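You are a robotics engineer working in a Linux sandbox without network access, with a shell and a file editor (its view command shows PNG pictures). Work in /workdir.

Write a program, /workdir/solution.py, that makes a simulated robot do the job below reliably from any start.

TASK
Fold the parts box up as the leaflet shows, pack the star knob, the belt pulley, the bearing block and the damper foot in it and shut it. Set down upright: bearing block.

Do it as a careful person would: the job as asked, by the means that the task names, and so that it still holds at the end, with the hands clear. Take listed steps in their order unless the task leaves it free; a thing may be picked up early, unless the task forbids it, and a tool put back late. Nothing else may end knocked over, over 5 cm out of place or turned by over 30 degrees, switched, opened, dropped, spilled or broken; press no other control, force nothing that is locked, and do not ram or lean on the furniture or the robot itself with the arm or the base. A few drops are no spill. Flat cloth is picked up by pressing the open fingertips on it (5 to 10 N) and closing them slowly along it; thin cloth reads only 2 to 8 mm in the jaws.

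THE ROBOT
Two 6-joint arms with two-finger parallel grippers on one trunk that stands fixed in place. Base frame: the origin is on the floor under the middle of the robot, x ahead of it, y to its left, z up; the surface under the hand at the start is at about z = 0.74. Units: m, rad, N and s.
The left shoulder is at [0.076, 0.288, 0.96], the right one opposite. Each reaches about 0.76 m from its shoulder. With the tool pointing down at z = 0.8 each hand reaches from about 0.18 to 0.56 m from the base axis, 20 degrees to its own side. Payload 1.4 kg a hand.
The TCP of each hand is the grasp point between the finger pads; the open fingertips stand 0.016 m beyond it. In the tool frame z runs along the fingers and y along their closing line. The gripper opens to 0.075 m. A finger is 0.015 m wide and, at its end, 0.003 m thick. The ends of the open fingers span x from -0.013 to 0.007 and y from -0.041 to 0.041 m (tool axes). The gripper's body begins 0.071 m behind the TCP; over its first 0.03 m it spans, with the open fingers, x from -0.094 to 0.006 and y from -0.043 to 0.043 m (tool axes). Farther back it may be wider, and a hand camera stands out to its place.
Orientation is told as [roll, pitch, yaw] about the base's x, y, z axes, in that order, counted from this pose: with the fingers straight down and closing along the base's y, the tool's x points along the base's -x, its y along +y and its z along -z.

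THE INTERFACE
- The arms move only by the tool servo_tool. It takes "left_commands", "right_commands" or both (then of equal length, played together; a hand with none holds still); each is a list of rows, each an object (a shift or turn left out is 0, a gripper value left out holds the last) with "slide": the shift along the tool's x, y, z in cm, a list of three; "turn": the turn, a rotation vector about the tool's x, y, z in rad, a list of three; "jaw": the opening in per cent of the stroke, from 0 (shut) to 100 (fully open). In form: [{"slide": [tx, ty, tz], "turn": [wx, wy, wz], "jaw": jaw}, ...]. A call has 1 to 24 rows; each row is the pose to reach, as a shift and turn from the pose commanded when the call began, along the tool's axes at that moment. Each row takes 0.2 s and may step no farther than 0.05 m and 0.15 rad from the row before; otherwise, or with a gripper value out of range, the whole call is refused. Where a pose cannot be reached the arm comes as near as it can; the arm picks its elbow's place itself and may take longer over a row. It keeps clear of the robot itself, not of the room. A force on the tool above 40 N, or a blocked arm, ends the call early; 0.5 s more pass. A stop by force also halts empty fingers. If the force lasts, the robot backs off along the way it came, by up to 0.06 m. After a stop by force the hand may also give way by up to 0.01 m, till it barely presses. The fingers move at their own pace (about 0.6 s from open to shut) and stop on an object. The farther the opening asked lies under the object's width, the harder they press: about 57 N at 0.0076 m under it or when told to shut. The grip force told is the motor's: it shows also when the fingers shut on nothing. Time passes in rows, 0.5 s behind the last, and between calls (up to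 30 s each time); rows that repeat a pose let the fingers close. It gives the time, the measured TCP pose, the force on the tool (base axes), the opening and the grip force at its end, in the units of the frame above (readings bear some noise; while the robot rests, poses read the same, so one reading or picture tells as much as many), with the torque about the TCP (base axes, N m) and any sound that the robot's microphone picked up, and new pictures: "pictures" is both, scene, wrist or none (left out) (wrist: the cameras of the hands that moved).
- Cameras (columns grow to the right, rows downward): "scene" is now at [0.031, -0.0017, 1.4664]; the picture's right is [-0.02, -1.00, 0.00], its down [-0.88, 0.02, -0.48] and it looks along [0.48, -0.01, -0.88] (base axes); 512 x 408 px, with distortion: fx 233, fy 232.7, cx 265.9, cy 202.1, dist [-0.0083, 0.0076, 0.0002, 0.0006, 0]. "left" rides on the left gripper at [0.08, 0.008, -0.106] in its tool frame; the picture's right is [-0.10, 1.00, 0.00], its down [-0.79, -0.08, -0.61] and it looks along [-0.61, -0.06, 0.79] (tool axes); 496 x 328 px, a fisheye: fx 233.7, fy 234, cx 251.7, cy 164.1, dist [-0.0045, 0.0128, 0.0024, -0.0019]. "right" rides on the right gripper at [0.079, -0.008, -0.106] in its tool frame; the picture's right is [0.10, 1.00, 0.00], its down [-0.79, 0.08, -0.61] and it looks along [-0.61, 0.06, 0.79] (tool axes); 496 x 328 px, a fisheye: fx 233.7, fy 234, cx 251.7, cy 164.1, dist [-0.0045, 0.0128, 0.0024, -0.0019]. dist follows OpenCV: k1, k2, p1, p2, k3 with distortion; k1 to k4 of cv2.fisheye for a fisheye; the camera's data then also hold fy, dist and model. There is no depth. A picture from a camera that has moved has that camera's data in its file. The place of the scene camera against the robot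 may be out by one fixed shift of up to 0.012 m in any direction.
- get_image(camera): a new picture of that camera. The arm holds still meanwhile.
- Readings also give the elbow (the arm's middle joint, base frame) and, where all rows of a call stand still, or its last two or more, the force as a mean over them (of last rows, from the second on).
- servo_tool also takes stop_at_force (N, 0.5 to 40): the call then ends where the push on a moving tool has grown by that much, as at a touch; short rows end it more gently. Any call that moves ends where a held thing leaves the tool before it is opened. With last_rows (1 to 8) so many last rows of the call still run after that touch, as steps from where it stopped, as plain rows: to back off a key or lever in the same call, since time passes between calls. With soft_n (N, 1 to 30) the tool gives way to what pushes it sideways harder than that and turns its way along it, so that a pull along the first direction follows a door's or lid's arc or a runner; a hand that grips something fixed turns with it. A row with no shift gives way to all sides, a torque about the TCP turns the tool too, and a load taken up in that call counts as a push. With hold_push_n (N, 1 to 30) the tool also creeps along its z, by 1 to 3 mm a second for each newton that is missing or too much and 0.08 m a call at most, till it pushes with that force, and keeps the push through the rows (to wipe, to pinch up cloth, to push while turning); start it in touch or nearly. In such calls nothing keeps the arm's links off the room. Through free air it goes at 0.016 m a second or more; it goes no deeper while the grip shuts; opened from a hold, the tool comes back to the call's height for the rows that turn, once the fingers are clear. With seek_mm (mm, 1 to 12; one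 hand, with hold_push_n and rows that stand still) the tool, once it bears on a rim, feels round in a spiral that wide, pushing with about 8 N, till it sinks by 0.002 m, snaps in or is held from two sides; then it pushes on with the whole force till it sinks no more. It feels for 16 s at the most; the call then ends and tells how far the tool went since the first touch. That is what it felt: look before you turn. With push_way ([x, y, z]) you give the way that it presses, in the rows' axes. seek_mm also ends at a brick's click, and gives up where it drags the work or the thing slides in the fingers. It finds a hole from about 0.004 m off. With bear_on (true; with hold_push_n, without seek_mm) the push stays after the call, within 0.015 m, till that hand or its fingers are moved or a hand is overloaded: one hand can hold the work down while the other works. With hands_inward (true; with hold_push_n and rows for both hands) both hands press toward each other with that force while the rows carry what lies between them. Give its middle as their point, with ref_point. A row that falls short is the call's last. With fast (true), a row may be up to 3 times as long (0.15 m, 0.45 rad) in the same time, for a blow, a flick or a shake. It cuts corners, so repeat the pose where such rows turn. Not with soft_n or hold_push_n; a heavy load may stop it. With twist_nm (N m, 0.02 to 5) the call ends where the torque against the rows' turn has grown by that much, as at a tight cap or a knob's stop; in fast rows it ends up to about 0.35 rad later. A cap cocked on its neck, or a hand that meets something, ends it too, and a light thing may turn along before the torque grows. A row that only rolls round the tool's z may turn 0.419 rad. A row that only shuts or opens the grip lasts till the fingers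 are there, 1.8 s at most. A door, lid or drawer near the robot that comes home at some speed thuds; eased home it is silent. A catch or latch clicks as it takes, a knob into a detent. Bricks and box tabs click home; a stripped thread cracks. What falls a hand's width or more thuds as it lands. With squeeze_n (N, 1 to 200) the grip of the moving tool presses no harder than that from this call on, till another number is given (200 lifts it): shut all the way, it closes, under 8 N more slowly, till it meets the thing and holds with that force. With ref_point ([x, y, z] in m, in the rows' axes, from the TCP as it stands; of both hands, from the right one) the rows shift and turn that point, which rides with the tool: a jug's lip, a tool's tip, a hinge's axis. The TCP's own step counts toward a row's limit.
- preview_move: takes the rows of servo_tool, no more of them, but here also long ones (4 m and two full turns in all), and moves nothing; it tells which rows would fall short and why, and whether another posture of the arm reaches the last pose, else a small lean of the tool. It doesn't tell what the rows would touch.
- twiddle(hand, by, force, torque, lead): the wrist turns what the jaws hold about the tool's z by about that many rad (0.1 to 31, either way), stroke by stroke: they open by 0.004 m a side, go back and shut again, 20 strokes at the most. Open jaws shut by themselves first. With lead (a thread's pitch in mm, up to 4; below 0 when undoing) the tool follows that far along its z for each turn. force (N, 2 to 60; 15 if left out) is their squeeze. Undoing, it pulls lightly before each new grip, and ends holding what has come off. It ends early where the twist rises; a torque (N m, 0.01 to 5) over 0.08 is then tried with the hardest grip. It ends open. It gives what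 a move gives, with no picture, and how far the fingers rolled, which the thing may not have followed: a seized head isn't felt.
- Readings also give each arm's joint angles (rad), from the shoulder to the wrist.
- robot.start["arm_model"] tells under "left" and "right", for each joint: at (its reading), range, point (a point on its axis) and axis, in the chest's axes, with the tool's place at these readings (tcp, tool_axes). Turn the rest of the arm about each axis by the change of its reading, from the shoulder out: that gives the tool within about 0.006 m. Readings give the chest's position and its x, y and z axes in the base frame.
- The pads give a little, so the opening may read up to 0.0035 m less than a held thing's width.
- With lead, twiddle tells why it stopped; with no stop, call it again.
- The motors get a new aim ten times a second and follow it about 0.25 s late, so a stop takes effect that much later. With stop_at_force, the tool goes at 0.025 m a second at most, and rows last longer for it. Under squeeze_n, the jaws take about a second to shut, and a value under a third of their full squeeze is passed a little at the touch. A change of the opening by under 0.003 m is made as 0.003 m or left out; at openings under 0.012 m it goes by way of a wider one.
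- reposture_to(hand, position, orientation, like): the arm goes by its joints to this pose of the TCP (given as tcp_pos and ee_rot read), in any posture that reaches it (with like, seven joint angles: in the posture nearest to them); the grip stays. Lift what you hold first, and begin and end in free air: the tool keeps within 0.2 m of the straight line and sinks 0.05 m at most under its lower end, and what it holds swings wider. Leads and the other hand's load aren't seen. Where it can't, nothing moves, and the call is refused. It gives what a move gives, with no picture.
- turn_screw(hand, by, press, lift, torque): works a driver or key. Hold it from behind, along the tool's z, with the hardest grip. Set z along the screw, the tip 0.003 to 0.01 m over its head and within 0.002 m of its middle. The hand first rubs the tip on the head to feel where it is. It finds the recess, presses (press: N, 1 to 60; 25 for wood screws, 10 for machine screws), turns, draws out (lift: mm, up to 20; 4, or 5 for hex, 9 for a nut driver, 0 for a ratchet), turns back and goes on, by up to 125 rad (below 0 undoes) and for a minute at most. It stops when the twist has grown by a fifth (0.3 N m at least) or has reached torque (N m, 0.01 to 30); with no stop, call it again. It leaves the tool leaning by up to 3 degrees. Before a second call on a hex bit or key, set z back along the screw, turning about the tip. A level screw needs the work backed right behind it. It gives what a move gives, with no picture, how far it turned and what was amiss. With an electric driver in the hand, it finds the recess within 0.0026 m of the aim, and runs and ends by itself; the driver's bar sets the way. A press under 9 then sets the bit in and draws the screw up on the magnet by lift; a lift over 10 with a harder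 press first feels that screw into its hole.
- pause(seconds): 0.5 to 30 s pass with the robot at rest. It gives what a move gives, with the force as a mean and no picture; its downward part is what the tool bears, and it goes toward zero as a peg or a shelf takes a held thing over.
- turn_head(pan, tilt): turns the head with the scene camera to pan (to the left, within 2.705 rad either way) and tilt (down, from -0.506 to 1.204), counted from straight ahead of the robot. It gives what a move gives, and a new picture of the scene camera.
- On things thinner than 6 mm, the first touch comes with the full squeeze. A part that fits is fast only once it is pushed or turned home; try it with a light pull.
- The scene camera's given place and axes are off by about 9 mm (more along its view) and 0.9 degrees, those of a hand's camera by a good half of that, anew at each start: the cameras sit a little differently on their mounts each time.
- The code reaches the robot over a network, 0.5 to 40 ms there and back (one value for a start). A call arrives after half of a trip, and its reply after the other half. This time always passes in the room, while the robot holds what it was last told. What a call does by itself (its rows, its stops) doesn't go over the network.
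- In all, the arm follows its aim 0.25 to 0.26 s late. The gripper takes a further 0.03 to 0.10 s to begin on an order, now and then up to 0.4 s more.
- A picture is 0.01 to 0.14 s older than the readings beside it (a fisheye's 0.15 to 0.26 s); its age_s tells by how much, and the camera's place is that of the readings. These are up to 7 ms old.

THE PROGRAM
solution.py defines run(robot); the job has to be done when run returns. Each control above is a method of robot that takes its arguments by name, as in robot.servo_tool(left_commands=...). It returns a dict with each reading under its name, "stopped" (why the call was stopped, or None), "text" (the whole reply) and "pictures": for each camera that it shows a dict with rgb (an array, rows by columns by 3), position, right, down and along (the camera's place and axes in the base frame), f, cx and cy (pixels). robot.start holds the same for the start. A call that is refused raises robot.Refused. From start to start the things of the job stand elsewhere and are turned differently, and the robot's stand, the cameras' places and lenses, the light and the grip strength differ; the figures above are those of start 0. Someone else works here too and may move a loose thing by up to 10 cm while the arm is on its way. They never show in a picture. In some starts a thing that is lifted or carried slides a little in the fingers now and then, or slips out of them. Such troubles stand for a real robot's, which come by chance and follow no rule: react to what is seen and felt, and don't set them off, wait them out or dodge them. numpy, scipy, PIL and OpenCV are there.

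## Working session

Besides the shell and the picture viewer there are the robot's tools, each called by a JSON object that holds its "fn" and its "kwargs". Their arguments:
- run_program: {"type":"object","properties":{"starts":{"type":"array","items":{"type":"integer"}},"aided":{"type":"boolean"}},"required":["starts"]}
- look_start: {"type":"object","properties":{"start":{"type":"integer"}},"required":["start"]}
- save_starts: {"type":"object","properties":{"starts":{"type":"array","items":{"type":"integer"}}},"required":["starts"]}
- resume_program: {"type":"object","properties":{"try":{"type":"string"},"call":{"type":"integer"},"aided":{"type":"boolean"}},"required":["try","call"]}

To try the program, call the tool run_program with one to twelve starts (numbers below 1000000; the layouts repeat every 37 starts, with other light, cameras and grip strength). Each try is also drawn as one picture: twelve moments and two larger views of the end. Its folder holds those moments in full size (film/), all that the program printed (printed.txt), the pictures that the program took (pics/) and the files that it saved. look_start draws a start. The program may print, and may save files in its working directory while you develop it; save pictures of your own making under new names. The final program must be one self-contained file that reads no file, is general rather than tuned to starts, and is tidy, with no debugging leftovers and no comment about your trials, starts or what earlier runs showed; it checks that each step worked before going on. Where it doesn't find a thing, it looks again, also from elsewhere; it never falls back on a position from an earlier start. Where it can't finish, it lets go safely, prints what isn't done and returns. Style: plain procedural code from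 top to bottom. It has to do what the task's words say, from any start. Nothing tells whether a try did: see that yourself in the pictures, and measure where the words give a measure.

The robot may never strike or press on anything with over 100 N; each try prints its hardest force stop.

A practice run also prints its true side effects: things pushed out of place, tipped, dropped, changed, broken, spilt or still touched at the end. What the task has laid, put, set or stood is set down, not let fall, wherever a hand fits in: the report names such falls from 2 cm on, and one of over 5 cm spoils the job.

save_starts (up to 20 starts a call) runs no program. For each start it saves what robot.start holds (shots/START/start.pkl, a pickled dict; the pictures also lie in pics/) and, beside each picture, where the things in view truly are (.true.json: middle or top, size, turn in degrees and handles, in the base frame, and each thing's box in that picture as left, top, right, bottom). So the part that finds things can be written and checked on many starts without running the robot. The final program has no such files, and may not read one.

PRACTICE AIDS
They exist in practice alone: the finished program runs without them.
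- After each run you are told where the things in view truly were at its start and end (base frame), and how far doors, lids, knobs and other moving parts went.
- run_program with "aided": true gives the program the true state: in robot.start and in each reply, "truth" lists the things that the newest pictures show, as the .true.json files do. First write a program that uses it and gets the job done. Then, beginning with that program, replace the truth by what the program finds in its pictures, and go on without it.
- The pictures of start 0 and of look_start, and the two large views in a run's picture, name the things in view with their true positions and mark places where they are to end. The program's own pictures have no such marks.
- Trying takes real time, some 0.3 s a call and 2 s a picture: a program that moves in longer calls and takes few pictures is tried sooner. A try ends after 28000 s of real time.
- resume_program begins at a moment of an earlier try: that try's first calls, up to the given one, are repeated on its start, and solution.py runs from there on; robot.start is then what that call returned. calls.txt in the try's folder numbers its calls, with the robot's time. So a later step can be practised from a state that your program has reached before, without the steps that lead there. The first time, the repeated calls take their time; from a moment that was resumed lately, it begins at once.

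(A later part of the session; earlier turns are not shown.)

```bash
cd /workdir; cat src/60_fold.py
```

```text
# ---------------------------------------------------------------- folding the walls
# Card keeps about 0.6 of a bend that is held for some seconds, so each crease is bent well beyond its final angle.

TILTS = (0, 8, 16, 24, 31)


def fold(name):
    return S['folds'].get(name, 0)


def floor_hold(hand, x, y, R=None):
    """Poses for shut fingertips that hold the box down by its floor."""
    if R is None:
        R = easiest(hand, [rx(t) @ ry(-26 * SIDE[hand]) @ rz(90) for t in TILTS], lambda R: [pose((x, y, z), R) for z in (3, 75)])
    return lambda z=3, push=(0, 0, 0): pose((x, y, z), R, corner(R), 0, push)


def edge_finger(s, R):
    """Poses for the inner fingertip at a side's edge: on an arc about a hinge, pushing toward the hinge and along the arc."""
    def arc(a, radius, inward=0, along=0, hinge=86.5, up=0):
        point = (s * (hinge + radius * cos(a) + 1.5 * sin(a)), 0, 1.5 + radius * sin(a) - 1.5 * cos(a) + up)
        return pose(point, R, corner(R, -15 * s), 30, (-s * (inward * cos(a) + along * sin(a)), 0, along * cos(a) - inward * sin(a)))
    return arc


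def crease_side(s, attempt):
    """Pin a side wall to the table and lift the blank by its opposite edge, so that the wall stays a little raised.

    A flat edge is taken along by friction, the hand turning with it; a raised one lets the finger under.
    """
    hand, other, pin = HAND[-s], HAND[s], floor_hold(HAND[s], 101 * s, 0)
    flat = fold(hand + ' side') < 8
    radius, push = (216, 9 + 2 * attempt) if flat else (205, 0.5)

    def finger(tilt, a):
        return edge_finger(-s, rz(8 * s) @ rx(tilt) @ ry(-s * (15 - 0.85 * a if flat else 35)) @ rz(90))

    tilt = easiest(hand, (6, 14, 22), lambda t: [finger(t, a)(a, 216, hinge=-86.5) for a in (0, 38)])
    arc = finger(tilt, 0)
    travel(70, **{other: pin(15), hand: arc(0, 52, up=12)})
    settle(hand)
    go(other, pin(), pin(push=(0, 0, -20)), step=10)
    go(hand, *([arc(0, 49), arc(0, 49, 0, -2), arc(0, 42, 4, -2), arc(0, 42, push, -2)] if flat else [arc(0, 51, up=3), arc(0, 38, up=3)]), step=5)
    move(**{other: [pin(push=(-0.4 * s * push, 0, -22))], hand: [arc(0, radius, push, -7 * flat, -86.5, 3 - 3 * flat)]})
    go(hand, *[finger(tilt, a)(a, radius, push, 1, -86.5) for a in (1, 10, 20, 29, 38)], step=20)
    call('pause', seconds=4)
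    go(hand, *[finger(tilt, a)(a, radius, push * a / 30, 0, -86.5) for a in (30, 20, 12)], finger(tilt, 10)(10, 232, hinge=-86.5, up=25), step=15)
    go(other, pin(), pin(15), pin(60), step=10)
    S['folds'][other + ' side'] = 18


def fold_side(s, attempt):
    """Get a finger under a side wall's edge and bend the wall far in."""
    hand, other, name = HAND[s], HAND[-s], HAND[s] + ' side'
    straighten(flat_place())
    hold = floor_hold(other, 45 if s < 0 else -36, 0)
    tilt = easiest(hand, TILTS, lambda t: [pose((x * s, 0, z), rx(t) @ ry(by * s) @ rz(90), (0, -15 * s, 16))
                                           for x, z, by in ((120, 70, 35), (55, 20, 44))])
    arc = edge_finger(s, rx(tilt) @ ry(35 * s) @ rz(90))

    def over(a, push):
        return against(name, {name: a}, (s * 120.5, 0), rx(tilt) @ ry((35 + max(a - 85, 0) / 7) * s) @ rz(90), 30, -s, push)

    top = 154 + (np.clip(1.5 * (86 - fold(name)), 0, 10) if fold(name) > 70 else 0)
    travel(85, **{other: hold(10), hand: arc(0, 52, up=12)})
    go(other, hold(), hold(push=(0, 0, -22)), step=10)
    go(hand, arc(0, 50, up=3), arc(0, 38, 2, up=3), arc(15, 38, 3, 2), arc(30, 36, 2, 3), step=6)
    go(hand, *[arc(a, 33, 0, 4) for a in range(45, 80, 10)], *[over(a, 4) for a in range(85, 136, 10)], over(147, 10), over(top, 12), STAY, step=8)
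    call('pause', seconds=6)
    go(hand, *[over(a, 0) for a in range(145, 80, -15)], arc(0, 34, up=70), step=12)
    go(other, hold(), hold(70))
    S['folds'].update({name: 86, hand + ' front ear': -15, hand + ' back ear': -15})


def sweep_ear(hand, name, at_angle):
    """Bend an ear far in with the shut fingertips; at_angle(angle, push, off) gives their pose."""
    first, top = fold(name) - 14, 152 + (np.clip(86 - fold(name), 0, 8) if fold(name) > 65 else 0)
    travel(100, **{hand: at_angle(first, 0, 10)})
    go(hand, *[at_angle(a, 1, 0) for a in np.linspace(first, top, int((top - first) / 8) + 2)], step=10)
    call('pause', seconds=6)
    go(hand, *[at_angle(a, 0, 0) for a in np.linspace(top, 72, 6)], shifted(at_angle(72, 0, 2), (0, 0, 65)), step=15)
    S['folds'][name] = 84


def fold_front_ear(s, attempt):
    hand, other, name = HAND[s], HAND[-s], HAND[s] + ' front ear'
    straighten(flat_place())
    hold = floor_hold(other, -28 * s, 25)

    def turned(back, yaw):
        def at_angle(a, push, off):
            late, t = np.clip((a - 50) / 40, 0, 1), max(a, 0) / 150
            R = sided(s, rx(14 - back + 20 * t) @ ry(31 - 13 * t) @ rz(128 + yaw + 52 * t))
            return against(name, {**S['folds'], name: a}, (s * (96 + 20 * late), -116.2 + 10 * late), R, 0, 0, push, off)
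        return at_angle

    choices = [turned(*c) for c in ((0, 0), (6, 0), (6, 15), (12, 10), (-4, -10))[attempt:]]
    at_angle = easiest(hand, choices, lambda at: [at(a, 0, 0) for a in (0, 50, 90, 150)])
    travel(85, **{other: hold(10), hand: shifted(at_angle(fold(name) - 14, 0, 10), (0, 0, 75))})
    go(other, hold(), hold(push=(0, 0, -15)), step=10)
    sweep_ear(hand, name, at_angle)
    go(other, hold(), hold(70))


def take_wall(hand, y, tilt, lean_out=0):
    """Grip the side wall on the hand's own side from above. Gives a function for the grip's pose."""
    s = -SIDE[hand]
    R = easiest(hand, [rx(tilt + more) @ ry(lean_out * s) @ rz(90) for more in (0, 6)], lambda R: [pose((86 * s, y, z), R) for z in (10, 60)])

    def grip(opening=0):
        return pose((86 * s, y, 25), R, (0, 0, 0), opening)

    travel(90, **{hand: shifted(grip(26), (0, 0, 50))})
    settle(hand)
    go(hand, grip(26), step=15)
    jaws(**{hand: 0})
    if not 0.5 < gap(hand) < 8:
        raise Trouble('the side wall is not between the fingers')
    return grip


def leave_wall(hand, grip):
    jaws(**{hand: 26})
    go(hand, shifted(grip(26), (0, 0, 55)))


def slide_box(hand, grip, goal):
    """Bring the box, held by a wall, to another place."""
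    S['places'].append(goal)
    go(hand, shifted(grip(), (0, 0, 1)), grip(), step=15)


def straighten(goal):
    """If the box has slid off its work place, take it by the left wall and bring it back."""
    off = S['places'][-1] - goal
    if fold('left side') > 70 and (norm(off[:2]) > 16 or abs(wrap(off[2])) > 7):
        travel(right=aside('right'))
        grip = take_wall('left', 0, 5)
        slide_box('left', grip, goal)
        leave_wall('left', grip)
        look()


def crease_front(attempt):
    """Tip the box forward, so that the table bends the front wall up and a finger can get under it."""
    travel(right=aside('right'))
    grip = take_wall('left', -38, -15, 3)
    slide_box('left', grip, work_place('front'))
    top = 50 + 4 * attempt
    go('left', *[pitched(grip(), a, 3) for a in np.linspace(0, top, 5)], step=10)
    call('pause', seconds=3)
    go('left', *[pitched(grip(), a, 1) for a in np.linspace(top, 0, 6)], step=15)
    leave_wall('left', grip)
    S['folds']['front'] = 22


def roll_front(attempt):
    """Raise the front wall, roll the inner wall over the ears and squeeze the two together."""
    straighten(work_place('front'))
    hold = floor_hold('left', -38, 32, lean(-158, 25, 43))
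    x, out = easiest('right', ((35, 28), (39, 31)), lambda c: [pose((c[0], -68, z), ry(c[1]) @ rz(180)) for z in (5, 50)])
    leaning, upright = ry(out) @ lean(-90, 8, 180), ry(out) @ rz(180)

    def under(front, rim, inner, along, push=2):
        opening = np.clip(front * 0.6, 14, 46) if rim < 10 else 46
        return against('inner', {'front': front, 'rim': rim, 'inner': inner}, (x, -121.5 - along), leaning, opening, -1, push)

    def down(z, push):
        return pose((x, -68.2, z), upright, corner(upright), 46, push)

    travel(100, left=hold(10), right=pose((x, -174, 17), leaning, (0, -7, 16), 14))
    go('left', hold(), hold(push=(0, 0, -20)), step=10)
    go('right', pose((x, -71 - 90 * cos(fold('front')), 12), leaning, (0, -7, 16), 14), step=8)
    go('right', *[under(*key) for key in ((45, 6, 5, 27), (70, 8, 7, 30), (90, 8, 7, 33), (92, 15, 12, 33, 4), (92, 35, 13, 33, 4),
                                          (92, 55, 14, 33, 4), (91, 75, 15, 32, 4), (90, 92, 21, 30, 4), (90, 97, 35, 29, 4))], step=6)
    S['folds'].update(front=90, rim=80, inner=100)
    go('right', down(17, (0, 0, -3)), down(3.5, (0, -2, -2)), STAY, step=4)
    for opening in (14, 8, 6, 10.5):
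        jaws(200, right=opening)
    press = rim_press('left', -62, 33)
    go('left', hold(), shifted(hold(54), (-26, 0, 0)), shifted(press(62), (-25, 45, 0)), press(56))
    press_rim('left', press)
    jaws(200, right=24)
    move(right=[backed(down(3.5, (0, 0, 0)), 90, 24)], left=[shifted(press(80), (-30, 0, 20))])


def rim_press(hand, x, out):
    """Poses for shut fingertips that bear on the front wall's rim."""
    R = easiest(hand, [rx(t) @ ry(-SIDE[hand] * (out + t / 2)) @ rz(90) for t in (0, 5, 10, 15, 20)], lambda R: [pose((x, -68, z), R) for z in (45, 80)])
    return lambda z, push=0: pose((x, -67.5, z), R, jaw=0, push=(0, 0, -push))


def press_rim(hand, press):
    """Press the rim until the inner wall's tabs click into the floor."""
    settle(hand)
    go(hand, press(49), press(47, 10), press(46, 20), press(46, 28), STAY, STAY, step=10)
    call('pause', seconds=2)
    go(hand, press(47), press(80), step=10)
    S['folds'].update(front=90, rim=90, inner=90)


def seat_front(attempt):
    press = rim_press('left', (-30, 10, -50)[attempt % 3], 10)
    travel(80, right=aside('right'), left=press(56))
    press_rim('left', press)


def fold_back_ear(s, attempt):
    hand, other, name = HAND[s], HAND[-s], HAND[s] + ' back ear'
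    turns = [rx(t) @ turn(np.radians([25, 28, 0] if s > 0 else [3, -15, 0])) @ rz(78) for t in TILTS]
    travel(**{hand: aside(hand)})
    grip = take_wall(other, -30, 10) if s > 0 else take_wall(other, -15, 30)
    slide_box(other, grip, work_place('lid'))
    R = easiest(hand, turns, lambda R: [pose((x * s, y, z), R) for x, y in ((108, 105), (70, 110)) for z in (20, 80)])
    sweep_ear(hand, name, lambda a, push, off: against(name, {**S['folds'], name: a}, (108 * s, 106.2), R, 0, 0, push, off))
    travel(**{hand: aside(hand)})
    leave_wall(other, grip)


# ---------------------------------------------------------------- folding the lid

def wing_grip(s, folds, opening=0):
    heading = 70 if s > 0 else np.interp(S['places'][-1][1], (100, 225), (66, 47))
    return pinch(HAND[s] + ' wing', folds, (105 * s, 200), -90 - s * heading, s, opening)


def flap_grip(folds, opening=0):
    return pinch('flap', folds, (-42, 270), -56, -1, opening)


UPRIGHT = {'back': 72, 'lid': 18}


def raise_lid():
    """The left hand tips the box a little; the right one forks the right wing, raises back wall and lid, and grips the wing."""
    travel(right=aside('right'))
    grip = take_wall('left', -30, 10)
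    slide_box('left', grip, work_place('lid'))
    start, end = turn(np.radians([32, 46, 0])) @ rz(60), here()[1].T @ wing_grip(1, UPRIGHT)[1] @ DOWN

    def fork(tip, angle, off=0):
        late = (angle / 90) ** 2
        R = rx(-tip) @ blend(start, end, late)
        return pitched(against('right wing', {'back': 0.8 * angle, 'lid': 0.2 * angle}, (96 - 8 * late, 182 + 15 * late), R, 60 - 40 * late, -1, min(angle / 10, 1.5), off), tip)

    go('left', pitched(grip(), 18), step=15)
    travel(120, right=shifted(fork(18, 0, 6), (45, 0, 0)))
    go('right', fork(18, 0, 6), step=15)
    steps = ((18, 0), (18, 8), (9, 20), (0, 34), (0, 45), (0, 60), (0, 70), (0, 80), (0, 90))
    S['folds'].update(UPRIGHT)
    move(left=[pitched(grip(), tip) for tip, _ in steps], right=[fork(*key) for key in steps], step=15)
    go('right', wing_grip(1, S['folds'], 14))
    jaws(right=0)
    if not 0.5 < gap('right') < 8:
        raise Trouble('the right wing is not between the fingers')
    steps = np.linspace(S['places'][-1], work_place('wings'), 4)[1:]
    for place in steps:
        S['places'].append(place)
        move(left=[grip()], right=[wing_grip(1, S['folds'])], step=15)
    leave_wall('left', grip)
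    go('left', shifted(grip(), (-70, -15, 75), 34))


def swing_wing(s):
    hand, name, top = HAND[s], HAND[s] + ' wing', 112
    go(hand, *[wing_grip(s, {**UPRIGHT, name: a}) for a in np.linspace(0, top, 10)], STAY, step=15)
    call('pause', seconds=5)
    go(hand, *[wing_grip(s, {**UPRIGHT, name: a}) for a in np.linspace(top, 62, 5)], step=15)
    S['folds'][name] = 62


def take_edge(hand, grip, what):
    """Come at a panel from its free edge and grip it."""
    travel(backed(grip, 45)[0][2] - TABLE, **{hand: backed(grip, 45, 34)})
    settle(hand)
    go(hand, backed(grip, 0, 34), step=15)
    jaws(**{hand: 0})
    if not 0.5 < gap(hand) < 8:
        raise Trouble(what + ' is not between the fingers')


def fold_lid(attempt):
    """Raise the lid and crease its wings and its flap."""
    raise_lid()
    take_edge('left', wing_grip(-1, S['folds']), 'the left wing')
    swing_wing(-1)
    swing_wing(1)
    jaws(left=22)
    go('left', backed(wing_grip(-1, S['folds'], 22), 45))
    take_edge('left', flap_grip(UPRIGHT), 'the flap')
    jaws(right=22)
    go('right', backed(wing_grip(1, S['folds'], 22), 45))
    hold = floor_hold('right', 32, -30, rx(22) @ ry(24) @ rz(90))
    travel(120, right=hold(15))
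    go('right', hold(), hold(push=(0, 0, -14)), step=10)
    S['folds'].update(back=52, lid=0)
    go('left', *[flap_grip({'back': 72 - 20 * t, 'lid': 18 - 16 * t, 'flap': 112 * t}) for t in np.linspace(0, 1, 10)], STAY, step=15)
    call('pause', seconds=5)
    go('left', flap_grip({'back': 52, 'flap': 90}), flap_grip({'back': 50, 'flap': 65}), step=15)
    S['folds'].update(back=48, flap=63)
    jaws(left=30)
    move(left=[backed(flap_grip({'back': 50, 'flap': 65}, 30), 50)], right=[hold(), hold(70)])


def work_place(stage):
    """Where the box is to stand: as far right as the things there allow, and far enough from the table's edge."""
    least, over_edge, beside = {'flat': (402, 100, 160), 'front': (432, 112, 122), 'lid': (365, 74, 132),
                                'wings': (360, 47, 120), 'shut': (385, 80, 104)}[stage]
    y = max(S['taken'] + beside, 70)
    least += np.interp(y, (130, 230), (18, 0)) * (stage in ('flat', 'front'))
    return vec(max(least, S['edge'] + over_edge), y, -90 + (min(8 + y / 16, 17) if stage == 'wings' else 0))
```

```bash
cd /workdir; cat src/80_shut.py src/85_run.py src/55_look.py src/90_dev.py exp/r0.py exp/r1.py exp/s2.py; cat tools/t.sh tools/b.sh
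```

```text
# ---------------------------------------------------------------- shutting

def lid_folds(angle, wings=60):
    """The folds with the lid turned by angle from lying flat behind the box (180: shut)."""
    back = min(angle, 90)
    return {**S['folds'], 'back': back, 'lid': angle - back, 'left wing': wings, 'right wing': wings}


def astride(angle, wings, down=3, inward=0, ahead=6, up=0):
    """The left hand with one fingertip on the flap's root and the other on the left wing."""
    folds = lid_folds(angle, wings)
    on_top = spot('lid', folds, -50, 247.1) + [0, -ahead, up]
    return two_tips(on_top, spot('left wing', folds, -103.7, 212.8), vec(0, 0, -down), vec(inward, 0, 0), 5)


def straddle(angle, wings, down=0, inward=0, off=0, along=90, x=56, wide=False):
    """The right hand with one fingertip on the lid and the other on the right wing, or wide of it."""
    folds = lid_folds(angle, wings)
    on_lid = spot('lid', folds, x, 114.8 + along, -off) + [0, 5, 0]
    outer = on_lid + [45, 0, -20] if wide else spot('right wing', folds, 103.7, 118.8 + along) + [0, 5, 0]
    return two_tips(outer, on_lid, vec(-inward, 0, 0), frames(folds)['lid'][0][:, 2] * down, np.interp(S['places'][-1][1], (120, 210), (8, 22)))


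def stand_lid():
    """The right hand holds the front wall; the left one pushes the lid over the vertical and pins it by the flap's root."""
    low, high = turn(np.radians([21, -44, 0])) @ rz(115), rx(5) @ ry(-45) @ rz(90)
    R = ry(35) @ rz(180)

    def front(opening=0, down=0):
        return pose((42, -68.2, 29), R, corner(R), opening, (0, 0, -down))

    def behind(angle, x, along, opening, push, off=0):
        return against('lid', lid_folds(angle), (x, 114.8 + along), blend(low, high, (angle - 45) / 50), opening, -1, push, off)

    def on_flap(angle, along, down, up=0):
        return pose(spot('flap', lid_folds(angle), -54, 247.1 + along) + UP * up, high, (0, -30, 16), 60, (0, 0, -down))

    first = behind(fold('back') + fold('lid') - 10, -66, 55, 0, 0, 6)
    travel(100, right=backed(front(26), 45), left=shifted(first, (-60, 0, 0)))
    settle('right')
    go('right', front(26), step=12)
    jaws(right=0)
    if not 5 < gap('right') < 16:
        raise Trouble('the front wall is not between the fingers')
    move(right=[front(0, 5)], left=[first], step=15)
    settle('left')
    keys = ((55, -66, 60, 0, 2), (70, -64, 72, 0, 2), (85, -60, 92, 20, 2), (100, -56, 108, 50, 2), (112, -54, 120, 60, 1.5))
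    S['folds'].update(back=90, lid=26)
    go('left', *[behind(*key) for key in keys], step=12)
    go('left', on_flap(113, 0, 0, 8), on_flap(113, 7, 0, 3), on_flap(116, 6, 3.5), step=12)
    jaws(right=26)
    go('right', backed(front(26), 30), shifted(backed(front(), 30), (110, -10, 20)), step=20)


def wings_in():
    """Press both wings in beyond a right angle and lower the lid until they are between the side walls."""
    def play(*keys):
        move(left=[astride(angle, wings, left, inward, 4, up) for angle, wings, inward, left, up, _, _ in keys],
             right=[straddle(angle, wings - 3, right, inward * 0.85, off) for angle, wings, inward, _, _, right, off in keys], step=6)

    rest = min(fold('left wing'), fold('right wing'), 64)
    ready = straddle(122, rest - 15, off=8)
    move(left=[astride(118, rest - 15), astride(122, rest - 8)], right=[shifted(ready, (50, 10, 25)), ready], step=20)
    settle('right')
    play((122, rest, 0, 3, 0, 0, 6), (122, 80, 2, 3, 0, 0, 4), (123, 99, 4.5, 3, 0, 0, 2), (125, 99, 4.5, 2, 0, 1, 0), (127, 99, 4.5, 0, 9, 2, 0))
    S['folds'].update({'lid': 64, 'left wing': 90, 'right wing': 90})
    play((135, 99, 4.5, 0, 9, 2, 0), (143, 99, 4.5, 0, 9, 2, 0), (151, 97, 4, 0, 9, 2, 0))
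    play((153, 80, 0, 0, 9, 2.5, 0), (154, 70, 0, 0, 9, 2.5, 0))


def flap_in():
    """The right hand bears on the lid while the left one pushes the flap behind the front wall; then the lid is pressed home."""
    def bear(angle, push, off=0, along=42):
        return straddle(angle, 70, push, 0, off, along, 52, True)

    def tuck(y, z, push=0):
        R = rx(15) @ ry(-40)
        return pose((-5, y, z), R, (6, 2.6, 16), 0, (0, push, 0))

    left = (*aim('left'), None, NO_LOAD)
    move(left=[shifted(left, (-20, 0, 25)), shifted(left, (-40, -50, 30), 0)],
         right=[straddle(154, 70, 2.5, wide=True), bear(152, 2, along=36)], step=12)
    go('left', tuck(-105, 85), tuck(-100, 50), step=20)
    settle('left')
    go('right', bear(157, 7), step=5)
    go('left', tuck(-80, 49), tuck(-68, 49, 4), tuck(-57, 48, 6), step=5)
    go('right', bear(164, 11), bear(170, 12), step=3)
    S['folds'].update(lid=90, flap=90)
    go('left', tuck(-75, 52), tuck(-95, 70), step=8)
    go('right', bear(175, 14), bear(180, 18), STAY, step=4)
    call('pause', seconds=6)
    go('right', bear(180, 0), bear(180, 0, 60), step=10)


def shut_lid(attempt):
    stand_lid()
    wings_in()
    flap_in()


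# ---------------------------------------------------------------- the job

def let_go():
    """Open whichever hand holds something, draw both back and up, and start afresh from where they then are."""
    for _ in range(3):
        for hand in SIDE:
            rest_at(hand, read_joints(hand))
        try:
            jaws(**{hand: min(gap(hand) + 18, 75) if S['read'][hand + '_grasp_force'] > 3 and gap(hand) > 1 else gap(hand) for hand in SIDE})
            backs = {hand: backed((*aim(hand), None), 20) for hand in SIDE if aim(hand)[0][2] < TABLE + 200}
            if backs:
                move(**{hand: [p, (p[0] + unit(UP - p[1][:, 2]) * 55, None, None, None)] for hand, p in backs.items()}, step=15)
            break
        except Halted:
            continue
    for hand in SIDE:
        anchor(hand)


def bring_about(what, action, done, will_do=None, tries=3):
    """Do a step and look at the result; do it again while it has not worked."""
    for attempt in range(tries):
        if done():
            return
        try:
            action(attempt)
        except Trouble as trouble:
            print('%s: %s' % (what, trouble))
            let_go()
        look()
    if not (will_do or done)():
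        raise Trouble(what + ' did not come about')


def fold_walls():
    for s in (1, -1):
        name = HAND[s] + ' side'
        bring_about(name + "'s crease", lambda attempt: crease_side(s, attempt), lambda: fold(name) > 8, tries=4)
    for s in (-1, 1):
        name = HAND[s] + ' side'
        bring_about(name, lambda attempt: fold_side(s, attempt), lambda: fold(name) > 81.5, lambda: fold(name) > 78)
    for s in (1, -1):
        name = HAND[s] + ' front ear'
        bring_about(name, lambda attempt: fold_front_ear(s, attempt), lambda: fold(name) > 79, lambda: fold(name) > 65)
    bring_about('front crease', crease_front, lambda: fold('front') > 14)
    bring_about('front wall', roll_front, lambda: fold('front') > 80 and fold('rim') + fold('inner') > 165)
    bring_about('tabs', seat_front, lambda: S['heard'].count('click') >= 2, lambda: fold('rim') > 82)
    for s in (-1, 1):
        name = HAND[s] + ' back ear'
        bring_about(name, lambda attempt: fold_back_ear(s, attempt), lambda: fold(name) > 78, lambda: fold(name) > 65)


# ---------------------------------------------------------------- looking

def watching(point, R, distance, opening=75):
    """The pose from which a hand's camera sees a point of the box frame, clear of the fingers."""
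    return pose(point, R, vec(80, 0, -106) + vec(-0.38, 0, 0.925) * distance, opening)


def look_pose(hand):
    s = -SIDE[hand]
    choices = [watching((15 * s, 0, 20), rx(t) @ ry(by * s) @ rz(90), 275) for t, by in ((0, 22), (8, 26), (12, 32), (16, 38))]
    return easiest(hand, choices, lambda p: [p])


# ---- dev only
import pickle
np.set_printoptions(precision=1, suppress=True, linewidth=170)
SHORT={'parts box '+k:v for k,v in {'right side':'RS','left side':'LS','right front ear':'RFE','left front ear':'LFE','right back ear':'RBE','left back ear':'LBE','front wall':'FW','wall top':'WT','inner wall':'IW','back wall':'BW','lid':'LID','lid flap':'FL','left lid wing':'LW','right lid wing':'RW'}.items()}
MINE={'RS':'right side','LS':'left side','RFE':'right front ear','LFE':'left front ear','RBE':'right back ear','LBE':'left back ear','FW':'front','WT':'rim','IW':'inner','BW':'back','LID':'lid','FL':'flap','LW':'left wing','RW':'right wing'}
def T():
    return {t['name']:t for t in S['reply'].get('truth',[])}
def tb(Tr):
    b=Tr['parts box']; a=np.radians(b['yaw'])
    ys=[(np.arctan2(t['axis'][1],t['axis'][0])-a+np.pi/4)%(np.pi/2)-np.pi/4 for n,t in Tr.items() if SHORT.get(n) in('RS','LS','FW','BW','WT','IW')]
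    return vec(b['centre'][0]*1000,b['centre'][1]*1000,np.degrees(a+(np.mean(ys) if ys else 0)))
def tf(Tr):
    return {MINE[v]:Tr[k]['now'] for k,v in SHORT.items() if k in Tr}
def ts(only=None):
    t=T(); b=t.get('parts box')
    s=f"[{b['centre'][0]*1000:.0f} {b['centre'][1]*1000:.0f} {b['yaw']:.0f}"+(f" z{b['centre'][2]*1000:.0f} t{b['tilt']}" if b['tilt'] else '')+'] ' if b else ''
    return s+' '.join(f"{v}{t[k]['now']:.0f}" for k,v in SHORT.items() if k in t and abs(t[k]['now'])>0.4 and (only is None or v in only))
def hs(h):
    p,R=where(h); a,A=aim(h); B=rz(S['places'][-1][2])
    return f"{h[0]} e{B.T@(p-a)} F{np.round(B.T@force(h)).astype(int)} g{gap(h):.0f}"
def log(tag,*hands,only=None):
    print(tag,*[hs(h) for h in hands],ts(only),S['reply'].get('heard') or '')
REC=[]; _call=call; _bring=bring_about; _drag=drag_blank; _sight=sight_blank
DEV={'pics':False,'split':24}; TR=open('trace.txt','w')
def call(name,**a):
    import sys
    S['calls']=S.get('calls',0)+1
    if DEV['pics'] and name=='servo_tool' and 'pictures' not in a: a['pictures']='wrist'
    r=_call(name,**a)
    if name=='turn_head': REC.append(dict(tag='scene',pic=r['pictures']['scene'],truth=T(),calls=S['calls']))
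    f=sys._getframe(1); names=[]
    while f and len(names)<2:
        if f.f_code.co_name not in('move','go','play'): names.append(f.f_code.co_name+(':%d'%(f.f_lineno-f.f_code.co_firstlineno) if f.f_code.co_name not in('travel','jaws','settle','snap') else ''))
        f=f.f_back
    if S['places']:
        c,B=here(); hh=[h for h in SIDE if h+'_commands' in a]; Tr=T(); fo=tf(Tr); inv={v:k for k,v in MINE.items()}; old=S.setdefault('traced',{})
        ch=' '.join(f'{inv[k]}{v:.0f}' for k,v in fo.items() if abs(v-old.get(k,0))>1.5); old.update({k:v for k,v in fo.items() if abs(v-old.get(k,0))>1.5})
        i3=lambda v:','.join('%.0f'%x for x in v).replace('-0,','0,')
        tip=lambda p:p[0]+p[1][:,2]*16
        d=''
        if 'parts box' in Tr and 'err' in S:
            d=tb(Tr)+S['err']-S['places'][-1]; d[2]=wrap(d[2]); d[:2]=B[:2,:2].T@d[:2]; t=Tr['parts box']['tilt']; d=(f'box d{i3(d)}' if abs(d).max()>1.5 else '')+(f' t{t}' if t else '')
        print(S['calls'],names[0] if ':' in names[0] else names[0]+'<'+names[1],*[f"{h[0].upper()}[{i3(B.T@(tip(aim(h))-c))}] e{i3(B.T@(tip(where(h))-tip(aim(h))))} F{i3(B.T@force(h))} g{gap(h):.0f}" for h in hh],ch,d,r.get('heard') or '',
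              'STOP '+r['stopped'][:70] if r.get('stopped') else '','REACH '+r['text'][r['text'].index('out of reach')-30:][:200] if 'out of reach' in r.get('text','') else '',file=TR,flush=True)
    return r
import inspect
exec(open('/workdir/src/10_motion.py').read().split('def move(')[1].split('def go(')[0].join(['def move(','']).replace(', 24):',", DEV['split']):").replace('first + 24',"first + DEV['split']"))
def slim(v): return {**v,'pic':{k:x for k,x in v['pic'].items() if k not in('light','free')}}
def state(): return pickle.loads(pickle.dumps({k:v for k,v in S.items() if k not in('robot','reply','read','views','tips')}))
def dump(): pickle.dump(REC,open('rec.pkl','wb'))
def look():
    travel(**{h:look_pose(h) for h in SIDE})
    if S.pop('adrift',0): anchor('left'); anchor('right')
    views=snap(*SIDE); Tr=T(); before=state()
    if 'err' not in S: S['err']=S['places'][-1]-tb(Tr); S['err'][2]=wrap(S['err'][2]); print('err',S['err'],'edge',round(S['edge']),'taken',round(S['taken']))
    if 'parts box' in Tr: S['places'].append(tb(Tr)+S['err'])
    S['folds'].update(tf(Tr))
    REC.append(dict(tag=S.get('step'),views=[slim(v) for v in views],truth=Tr,before=before,state=state(),calls=S['calls']))
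    old=before.get('shown',{}); new={k:round(v) for k,v in tf(Tr).items() if abs(v-old.get(k,0))>3.5}; S['shown']={**old,**new}
    inv={v:k for k,v in MINE.items()}; d=S['places'][-1]-before['places'][-1]
    print(f"{S['calls']}:"+' '.join(f'{inv[k]}{v}' for k,v in new.items())+(f' d{np.round(d).astype(int)}' if abs(d).max()>4 else ''),end='; ')
def bring_about(what,*a,**k):
    S['step']=what; _bring(what,*a,**k)
def sight_blank(hand,number):
    n=len(S['views']); ok=_sight(hand,number)
    if not ok: print('miss',hand[0],number,end='; ')
    if ok and S.get('dragged') is not None and 'parts box' in T():
        d=tb(T())-S.pop('dragged'); d[2]=wrap(d[2]); print('drag',np.round(d).astype(int),end='; ')
    return ok
def drag_blank(path):
    _drag(path); S['dragged']=S['places'][-1].copy()
def restore(robot,run,calls):
    r=[r for r in pickle.load(open(f'/workdir/runs/{run}/rec.pkl','rb')) if r['calls']==calls and 'state' in r][0]
    S.clear(); S.update(r['state'],robot=robot,reply=robot.start,read=robot.start,views=[],tips={h:[] for h in SIDE})
def guarded(job):
    try: job()
    except Exception as e:
        import traceback; print('FAIL',S.get('calls'),repr(e)[:150],[(f.name,f.lineno) for f in traceback.extract_tb(e.__traceback__)][-4:])
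    dump()
_find=find_part; _pp=pack_part
def find_part(name,pic,cam,near=None):
    o,p=_find(name,pic,cam,near); t=T().get(name)
    REC.append(dict(tag='part',name=name,pic={k:x for k,x in pic.items() if k not in('light','free')},cam=cam,near=near,truth=t,calls=S['calls']))
    if t and o>0: d=p[:2]-vec(*t['centre'][:2])*1000-S['err'][:2]; print(S['calls'],'see',name,f'{o:.2f}',np.round(d,1),round(wrap(2*(p[2]-t['yaw']))/2) if name==BLOCK else '',file=TR)
    else: print(S['calls'],'see',name,o,bool(t),file=TR)
    return o,p
def pack_part(name,waiting,plan):
    _pp(name,waiting,plan); t=T().get(name); c,B=here()
    print(f"{S['calls']}:{name[:3]} {plan[1][0]}{plan[2]}",np.round((B.T@(vec(*t['centre'])*1000+[*S['err'][:2],0]-c))[:2]-SPOTS[S['packed'][name]][:2]).astype(int) if t else '?',f"t{t['tilt']}" if t and t['tilt'] else '',end='; ')
def ending():
    S['step']='pack'; pack(); look()
    S['step']='shut'; straighten(work_place('shut')); shut_lid(0); look()
def lid_on():
    S['step']='lid'; fold_lid(0); look(); ending()
def run(robot):
    def job():
        begin(robot); locate_blank(); place_blank(); look(); fold_walls(); lid_on()
    guarded(job)
def run(robot):
    restore(robot,'075_start2',74)
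    guarded(fold_walls)
#!/bin/bash
cd /workdir; echo "== $1"; awk -v a=$2 -v b=$3 '$1>=a && $1<=b' runs/$1/trace.txt | grep -v "anchor\|snap\|^right\|^left" | sed 's/  */ /g' | cut -c1-${4:-170}
#!/bin/bash
cd /workdir; f=""; for x in "$@"; do f="$f exp/$x.py"; done; cat src/*.py $f > solution.py; python -m py_compile solution.py
```

```bash
cd /workdir; cat src/20_vision.py src/30_calib.py
```

```text
# ---------------------------------------------------------------- the box
# Box frame: origin on the table under the middle of the floor, X to the box's right, Y toward the lid.

def make_panels():
    """name: (parent, point on the hinge, way the panel runs from it, outline starting and ending at the hinge)."""
    panels = {
        'floor': (None, (0, 0), (0, 1), [(-86.5, -71.6), (86.5, -71.6), (86.5, 71.6), (-86.5, 71.6)]),
        'front': ('floor', (0, -71.6), (0, -1), [(-86.8, -71.6), (-86.8, -114.7), (86.8, -114.7), (86.8, -71.6)]),
        'rim': ('front', (0, -114.7), (0, -1), [(-83, -114.7), (-83, -121.5), (83, -121.5), (83, -114.7)]),
        'inner': ('rim', (0, -121.5), (0, -1), [(-83, -121.5), (-82, -162), (-66, -162), (-64, -165), (-32, -165), (-30, -162),
                                                (30, -162), (32, -165), (64, -165), (66, -162), (82, -162), (83, -121.5)]),
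        'back': ('floor', (0, 71.6), (0, 1), [(86.5, 71.6), (86.5, 114.8), (-86.5, 114.8), (-86.5, 71.6)]),
        'lid': ('back', (0, 114.8), (0, 1), [(81.7, 114.8), (81.7, 247.1), (-81.7, 247.1), (-81.7, 114.8)]),
        'flap': ('lid', (0, 247.1), (0, 1), [(77, 247.1), (65.5, 282), (-65.5, 282), (-77, 247.1)]),
    }
    right = {
        'side': ('floor', (86.5, 0), (1, 0), [(86.5, -68.2), (129.5, -68.2), (129.5, 68.2), (86.5, 68.2)]),
        'front ear': ('side', (108, -68.2), (0, -1), [(90.3, -68.2), (90.3, -123.5), (118, -123.5), (127.5, -104), (127.5, -68.2)]),
        'back ear': ('side', (108, 68.2), (0, 1), [(127.5, 68.2), (127.5, 100), (118, 118), (90.3, 118), (90.3, 68.2)]),
        'wing': ('lid', (81.7, 180), (1, 0), [(81.7, 122), (94, 127), (106, 141), (116.5, 160), (116.5, 226), (81.7, 241)]),
    }
    for word, s in (('right ', 1), ('left ', -1)):
        for name, (parent, at, way, outline) in right.items():
            panels[word + name] = (word + parent if parent == 'side' else parent, (s * at[0], at[1]), (s * way[0], way[1]),
                                   [(s * x, y) for x, y in outline][::s])
    return panels


PANELS = make_panels()
UP = vec(0, 0, 1)


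def frames(folds):
    """Per panel the turn and shift that take points of the flat blank to their folded place."""
    out = {}
    for name, (parent, at, way, _) in PANELS.items():
        R, t = out.get(parent, (np.eye(3), np.zeros(3)))
        own, pivot = turn(np.cross(vec(*way, 0), UP) * np.radians(folds.get(name, 0))), vec(*at, 1.5)
        out[name] = R @ own, t + R @ (pivot - own @ pivot)
    return out


def make_marks():
    """Short pieces of the dark lines on the blank: (panel, kind, middle, direction, half length)."""
    lines = []
    for name, (parent, at, way, outline) in PANELS.items():
        hinges = [(vec(*p[1]), vec(*p[2])) for p in PANELS.values() if p[0] == name]
        if parent:
            a, b = vec(*outline[0], 3), vec(*outline[-1], 3)
            if name not in ('rim', 'inner'):
                lines.append((name, 'crease', a + unit(b - a) * 6, b - unit(b - a) * 6))
            for a, b in zip(np.array(outline[:-1]), np.array(outline[1:])):
                if norm(b - a) > 12 and not any(abs((a - h) @ w) + abs((b - h) @ w) < 0.1 for h, w in hinges):
                    lines.append((name, 'edge', vec(*a, 1.5), vec(*b, 1.5)))
    for s in (1, -1):
        lines.append(('floor', 'slot', vec(33 * s, -64.6, 2.2), vec(64 * s, -64.6, 2.2)))
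    marks = []
    for name, kind, a, b in lines:
        n = max(1, round(norm(b - a) / 16))
        marks += [(name, kind, a + (b - a) * (i + 0.5) / n, unit(b - a), norm(b - a) / n / 2) for i in range(n)]
    return [np.array(column) for column in zip(*marks)]


MARKS = make_marks()


def hidden(points, eye, placed):
    """Which points lie behind some panel, seen from the eye."""
    out = np.zeros(len(points), bool)
    for name, (R, t) in placed.items():
        a, e = (points - t) @ R, (eye - t) @ R
        outline = np.array(PANELS[name][3], float)
        way = unit(np.roll(outline, -1, 0) - outline)
        if name == 'inner':
            outline, way = outline[[0, 1, 10, 11]], unit(outline[[1, 10, 11, 0]] - outline[[0, 1, 10, 11]])
        for face in (0.0, 3.0):
            share = (face - a[:, 2]) / (e[2] - a[:, 2] + 1e-9)
            hit = (a + (e - a) * share[:, None])[:, None, :2] - outline
            within = (way[:, 0] * hit[..., 1] - way[:, 1] * hit[..., 0] > -1).all(1)
            out |= within & (share * norm(e - a) > 5) & (share < 1)
    return out


def visible_marks(folds, eye, skip=()):
    """The marks to be expected from the eye: their numbers, middles and directions."""
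    placed = frames(folds)
    names, kinds, middle, way, _ = MARKS
    R, t = np.array([placed[n][0] for n in names]), np.array([placed[n][1] for n in names])
    m, d, up = np.einsum('nij,nj->ni', R, middle) + t, np.einsum('nij,nj->ni', R, way), R[:, :, 2]
    look = unit(eye - m)
    flat = np.array([abs(folds.get(n, 0)) < 12 for n in names])
    good = np.where(kinds == 'edge', (np.cross(d, up) * look).sum(1) > 0.22, flat & ((up * look).sum(1) > 0.3))
    good &= ~hidden(m, eye, placed) & ~np.isin(names, list(skip)) & (abs((d * look).sum(1)) < 0.93)
    return np.nonzero(good)[0], m[good], d[good]


# ---------------------------------------------------------------- cameras

def camera_of(pic):
    return pic['position'] * 1000, np.stack([pic['right'], pic['down'], pic['along']], 1)


def project(pic, cam, points):
    q = (points - cam[0]) @ cam[1]
    x, y, z, k = q[..., 0], q[..., 1], q[..., 2], pic['dist']
    if pic['model'] == 'fisheye':
        r = np.hypot(x, y) + 1e-9
        t = np.arctan2(r, z)
        t2 = np.minimum(t * t, 2.5)
        d = t * (1 + t2 * (k[0] + t2 * (k[1] + t2 * (k[2] + t2 * k[3])))) / r
        a, b = x * d, y * d
    else:
        x, y = x / np.maximum(z, 1), y / np.maximum(z, 1)
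        r2 = np.minimum(x * x + y * y, 4)
        d = 1 + r2 * (k[0] + r2 * (k[1] + r2 * k[4]))
        a = x * d + 2 * k[2] * x * y + k[3] * (r2 + 2 * x * x)
        b = y * d + k[2] * (r2 + 2 * y * y) + 2 * k[3] * x * y
    return np.stack([pic['f'] * a + pic['cx'], pic['fy'] * b + pic['cy']], -1)


def sample(image, uv, how=cv2.INTER_LINEAR, edge=cv2.BORDER_CONSTANT):
    flat = uv.reshape(uv.shape[0], -1, 2).astype(np.float32)
    return cv2.remap(image, flat[..., 0], flat[..., 1], how, borderMode=edge).reshape(uv.shape[:-1] + image.shape[2:])


def prepare(pic):
    """Add the log brightness and a mask of what may be card or table (not gripper, robot or lens rim)."""
    if 'light' not in pic:
        rgb = pic['rgb'].astype(np.float32)
        soft = cv2.GaussianBlur(rgb, (0, 0), 0.8)
        level = np.percentile(soft[..., 0], 75)
        warm = (soft[..., 0] - soft[..., 2] > 0.16 * soft[..., 0]) & (soft[..., 0] > 0.3 * level)
        warm = cv2.morphologyEx(warm.astype(np.uint8), cv2.MORPH_CLOSE, cv2.getStructuringElement(cv2.MORPH_ELLIPSE, (9, 9)))
        pic['light'] = np.log(np.maximum(rgb.mean(2), 0.25 * level))
        pic['free'] = cv2.erode(warm, np.ones((3, 3), np.uint8), borderValue=0)
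    return pic


def find_marks(pic, cam, folds, reach, skip=()):
    """Search across each expected mark, up to reach mm, for a dark line. Gives numbers, picture points and normals."""
    ids, m, d = visible_marks(folds, cam[0], skip)
    centre = project(pic, cam, m)
    inside = sample(pic['free'], centre[None], cv2.INTER_NEAREST)[0] > 0 if len(ids) else np.zeros(0, bool)
    ids, m, d, centre = ids[inside], m[inside], d[inside], centre[inside]
    if not len(ids):
        return ids, centre, centre, 0
    along = project(pic, cam, m[:, None] + d[:, None] * (MARKS[4][ids, None] * np.linspace(-0.9, 0.9, 11))[..., None])
    normal = unit((along[:, -1] - along[:, 0])[:, ::-1] * [-1, 1])
    pixel = np.clip(pic['f'] / norm(m - cam[0]), 0.55, 2.0)
    steps = np.arange(-2 * reach - 12, 2 * reach + 13) / 2
    uv = along[:, None] + steps[None, :, None, None] * (normal * pixel[:, None])[:, None, None]
    profile = sample(pic['light'], uv).mean(2)
    free = cv2.erode(sample(pic['free'], uv, cv2.INTER_NEAREST).min(2), np.ones((1, 13), np.uint8))
    ridge = gaussian_filter1d(profile, 3.0, axis=1, order=2, mode='nearest') * 9
    crease = (MARKS[1][ids] == 'crease')[:, None]
    slope = abs(gaussian_filter1d(profile, 3.0, axis=1, order=1, mode='nearest')) * 3
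    worth = np.where(crease, np.minimum(ridge, 0.07 - ridge), ridge - 0.012) - 0.4 * slope
    peak = (ridge > np.roll(ridge, 1, 1)) & (ridge >= np.roll(ridge, -1, 1)) & (free > 0) & (abs(steps) <= reach)
    worth = np.where(peak, worth * np.exp(-0.5 * (steps / reach) ** 2), 0)
    i, j = np.arange(len(ids)), np.clip(worth.argmax(1), 1, len(steps) - 2)
    a, b, c = ridge[i, j - 1], ridge[i, j], ridge[i, j + 1]
    offset = steps[j] + 0.25 * (a - c) / np.minimum(a - 2 * b + c, -1e-9)
    good = worth[i, j] > 0.004
    return ids[good], (centre + normal * (offset * pixel)[:, None])[good], normal[good], len(ids)


def mark_places(folds, ids):
    placed, out = frames(folds), np.zeros((len(ids), 3))
    for name in set(MARKS[0][ids]):
        own = MARKS[0][ids] == name
        out[own] = MARKS[2][ids[own]] @ placed[name][0].T + placed[name][1]
    return out


def top_view_ridges(pic, cam, xs, ys):
    """The picture laid onto the card's plane: second derivatives of the brightness (xx, xy, yy) and where they are valid."""
    X, Y = np.meshgrid(xs, ys)
    uv = project(pic, cam, np.stack([X, Y, 0 * X + 2.5], -1))
    light = cv2.GaussianBlur(sample(pic['light'], uv), (0, 0), 1.0)
    free = cv2.erode(sample(pic['free'], uv, cv2.INTER_NEAREST), np.ones((5, 5), np.uint8))
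    return [cv2.Sobel(light, cv2.CV_32F, i, 2 - i) * free / 4 for i in (2, 1, 0)], free


def shift_search(pic, cam, folds, spread):
    """A camera place, within spread mm and a few degrees of cam, from which the flat marks lie on dark lines."""
    ids, m, d = visible_marks(folds, cam[0])
    low = m[:, 2] < 4
    ids, m, d = ids[low], m[low], d[low]
    n, best = int(spread / 2), (-1, cam)
    xs, ys = np.arange(-140 - 2 * n, 141 + 2 * n, 2.0), np.arange(-170 - 2 * n, 291 + 2 * n, 2.0)
    templates = np.zeros((2, 231, 141), np.float32)
    for mid, way, half in zip(m, d, MARKS[4][ids]):
        if abs(way[:2]).max() > 0.99:
            a, b = [tuple(np.round((mid[:2] + way[:2] * half * s + [140, 170]) / 2).astype(int)) for s in (1, -1)]
            cv2.line(templates[int(abs(way[0]) > 0.5)], a, b, 1, 1)
    templates = [cv2.GaussianBlur(t, (0, 0), 1.2) for t in templates]
    for yaw in np.arange(-4, 5) * spread / 25:
        for scale in 1 + np.arange(-2, 3) * spread / 1500:
            tried = rz(yaw) @ cam[0] * [1, 1, scale], rz(yaw) @ cam[1]
            (xx, _, yy), _ = top_view_ridges(pic, tried, xs, ys)
            ridges = cv2.blur(xx, (1, 7)), cv2.blur(yy, (7, 1))
            score = sum(cv2.matchTemplate(np.clip(r, -0.004, 0.016), t, cv2.TM_CCORR) for r, t in zip(ridges, templates))
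            row, column = np.unravel_index(score.argmax(), score.shape)
            if score.max() > best[0]:
                best = score.max(), (tried[0] - vec(column - n, row - n, 0) * 2, tried[1])
    return best[1]


def fit_view(pic, cam, folds, reach, slack, loose=(), skip=()):
    """Fit the camera's place in the box frame, and the loose folds, to the dark lines in a picture.

    slack is how far (mm, degrees) cam may be off. Gives a dict with the camera, the folds and how well they are known.
    """
    prepare(pic)
    pivot = cam[0] + cam[1][:, 2] * 150
    scale = vec(*[slack[0]] * 3, *[slack[1]] * 3, *[10] * len(loose))

    def unpack(x):
        R = turn(np.radians(x[3:6]))
        return (pivot + R @ (cam[0] - pivot) + x[:3], R @ cam[1]), {**folds, **{n: folds.get(n, 0) + a for n, a in zip(loose, x[6:])}}

    x = np.zeros(len(scale))
    for far in [r for r in (12, 10, 8, 6, 5, 4, 3, 3, 2) if r <= reach]:
        ids, uv, normal, expected = find_marks(pic, *unpack(x), far, skip)
        if len(ids) < 6:
            return {'cam': cam, 'folds': folds, 'count': 0, 'share': 0, 'seen': {}}
        noise = max(1, far / 3) * np.hypot(0.25, 0.35 * pic['f'] / norm(mark_places(folds, ids) - cam[0]))
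        fixed = mark_places(folds, ids)

        def misses(x):
            c, f = unpack(x)
            return ((project(pic, c, mark_places(f, ids) if loose else fixed) - uv) * normal).sum(1) / noise

        for _ in range(4):
            e = misses(x)
            J = np.stack([(misses(x + step) - e) / 0.01 for step in np.eye(len(x)) * 0.01], 1)
            w = 1 / (1 + e * e / 2)
            info = J.T @ (J * w[:, None])
            x = x - np.linalg.solve(info + np.diag(scale ** -2), J.T @ (w * e) + x / scale ** 2)
    agree = abs(misses(x)) < 2
    c, f = unpack(x)
    cov = np.linalg.inv(info + np.diag((scale * 10) ** -2))
    return {'cam': c, 'folds': f, 'pivot': pivot + x[:3], 'cov': cov[:6, :6], 'count': int(agree.sum()), 'share': agree.sum() / expected,
            'seen': {n: int((MARKS[0][ids[agree]] == n).sum()) for n in PANELS}}


# ---------------------------------------------------------------- calibration
# Per arm: six joint offsets (degrees), the shift of its foot, and the shift and turn of its camera.

CAL_SPREAD = vec(1.0, 1.5, 1.5, 3, 2.5, 2.5, 3, 2, 1, 8, 4, 12, 0.4, 0.4, 0.4)


def box_frame(box):
    return vec(box[0], box[1], TABLE), rz(box[2])


def mounted(mount, cal):
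    return mount[0] + cal[9:12], turn(np.radians(cal[12:15])) @ mount[1]


def expected_camera(view, cal, box):
    """The place of a hand's camera in the box frame."""
    (p, R), (m, M), (c, B) = true_pose(view['hand'], view['q'], cal), mounted(view['mount'], cal), box_frame(box)
    return B.T @ (p + R @ m - c), B.T @ R @ M


def view_of(hand, pic):
    (p, R), (c, C) = read_pose(hand), camera_of(pic)
    return {'hand': hand, 'pic': pic, 'q': joints_for(hand, p, R)[0], 'mount': (R.T @ (c - p), R.T @ C), 'gap': gap(hand)}


def tip_points(opening):
    return np.array([[TIP[0], s * (opening / 2 + TIP[1]), TIP[2]] for s in (-1, 1)])


TIP = (6.0, 2.6, 16.0)


def note_fingertips(view):
    """Find the two open fingertips in a hand's picture; they tell where its camera sits."""
    pic, found = view['pic'], []
    for u, v in project(pic, view['mount'], tip_points(view['gap'])):
        x0, y0 = int(u) - 32, int(v) - 30
        patch = cv2.resize(pic['rgb'][y0:y0 + 70, x0:x0 + 64, 0].astype(np.float32), None, fx=4, fy=4, interpolation=cv2.INTER_CUBIC)
        dark, bright = np.percentile(patch, [2, 70])
        labels = cv2.connectedComponents((patch < (dark + bright) / 2).astype(np.uint8))[1]
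        lowest = labels[-1][labels[-1] > 0]
        if bright < 2 * dark or not len(lowest):
            return
        rows, columns = np.nonzero(labels == np.bincount(lowest).argmax())
        end = (rows > rows.min() + 4) & (rows < rows.min() + 16)
        if rows.min() < 8 or not 20 < end.sum() < 350 or np.ptp(columns[end]) > 40:
            return
        found.append([x0 + (columns[end].mean() + 0.5) / 4 - 0.5, y0 + (rows.min() + 0.5) / 4 - 0.5])
    S['tips'][view['hand']].append((view, np.array(found)))


def view_misses(view, cal, box):
    """How far a fitted camera lies from the expected one, in units of what it may."""
    (p, R), fit = expected_camera(view, cal, box), view['fit']
    D = R @ fit['cam'][1].T
    shift = p + D @ (fit['pivot'] - fit['cam'][0]) - fit['pivot']
    return view['weight'] @ np.r_[shift, np.degrees(cv2.Rodrigues(D)[0].ravel())]


def keep_view(view):
    """File a fitted view under the box's present place."""
    cov = view['fit']['cov'] + np.diag(vec(0.8, 0.8, 0.6, 0.25, 0.25, 0.25) ** 2)
    view['weight'], view['place'] = np.linalg.inv(np.linalg.cholesky(cov)), len(S['places']) - 1
    S['views'].append(view)


def calibrate():
    """Fit both arms' errors and the box's places to all views and fingertips."""
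    def unpack(x):
        return {'left': x[:15], 'right': x[15:30]}, x[30:].reshape(-1, 3)

    def terms():
        own = {'left': np.arange(15), 'right': np.arange(15, 30)}
        for view in S['views']:
            yield np.r_[own[view['hand']], 30 + 3 * view['place'] + np.arange(3)], lambda y, v=view: view_misses(v, y[:15], y[15:])
        for hand in SIDE:
            for view, uv in S['tips'][hand][-8:]:
                yield own[hand], lambda y, v=view, uv=uv: (project(v['pic'], mounted(v['mount'], y), tip_points(v['gap'])) - uv).ravel() / 1.2

    x = np.r_[S['cal']['left'], S['cal']['right'], np.ravel(S['places'])]
    centre = np.r_[np.zeros(30), x[30:]]
    spread = np.r_[CAL_SPREAD, CAL_SPREAD, [30, 30, 10] * len(S['places'])]
    for rounds in range(6):
        H, g = np.diag(spread ** -2.0), (x - centre) / spread ** 2
        for ids, misses in terms():
            e = misses(x[ids])
            J = np.stack([(misses(x[ids] + step) - e) / 0.01 for step in np.eye(len(ids)) * 0.01], 1)
            w = 1 / (1 + (e @ e) / len(e) / (4 if rounds > 1 else 100))
            H[np.ix_(ids, ids)] += w * J.T @ J
            g[ids] += w * J.T @ e
        change = np.linalg.solve(H, g)
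        x = x - change
        if rounds > 1 and abs(change).max() < 0.1:
            break
    S['cal'], places = unpack(x)
    S['places'] = list(places)
```

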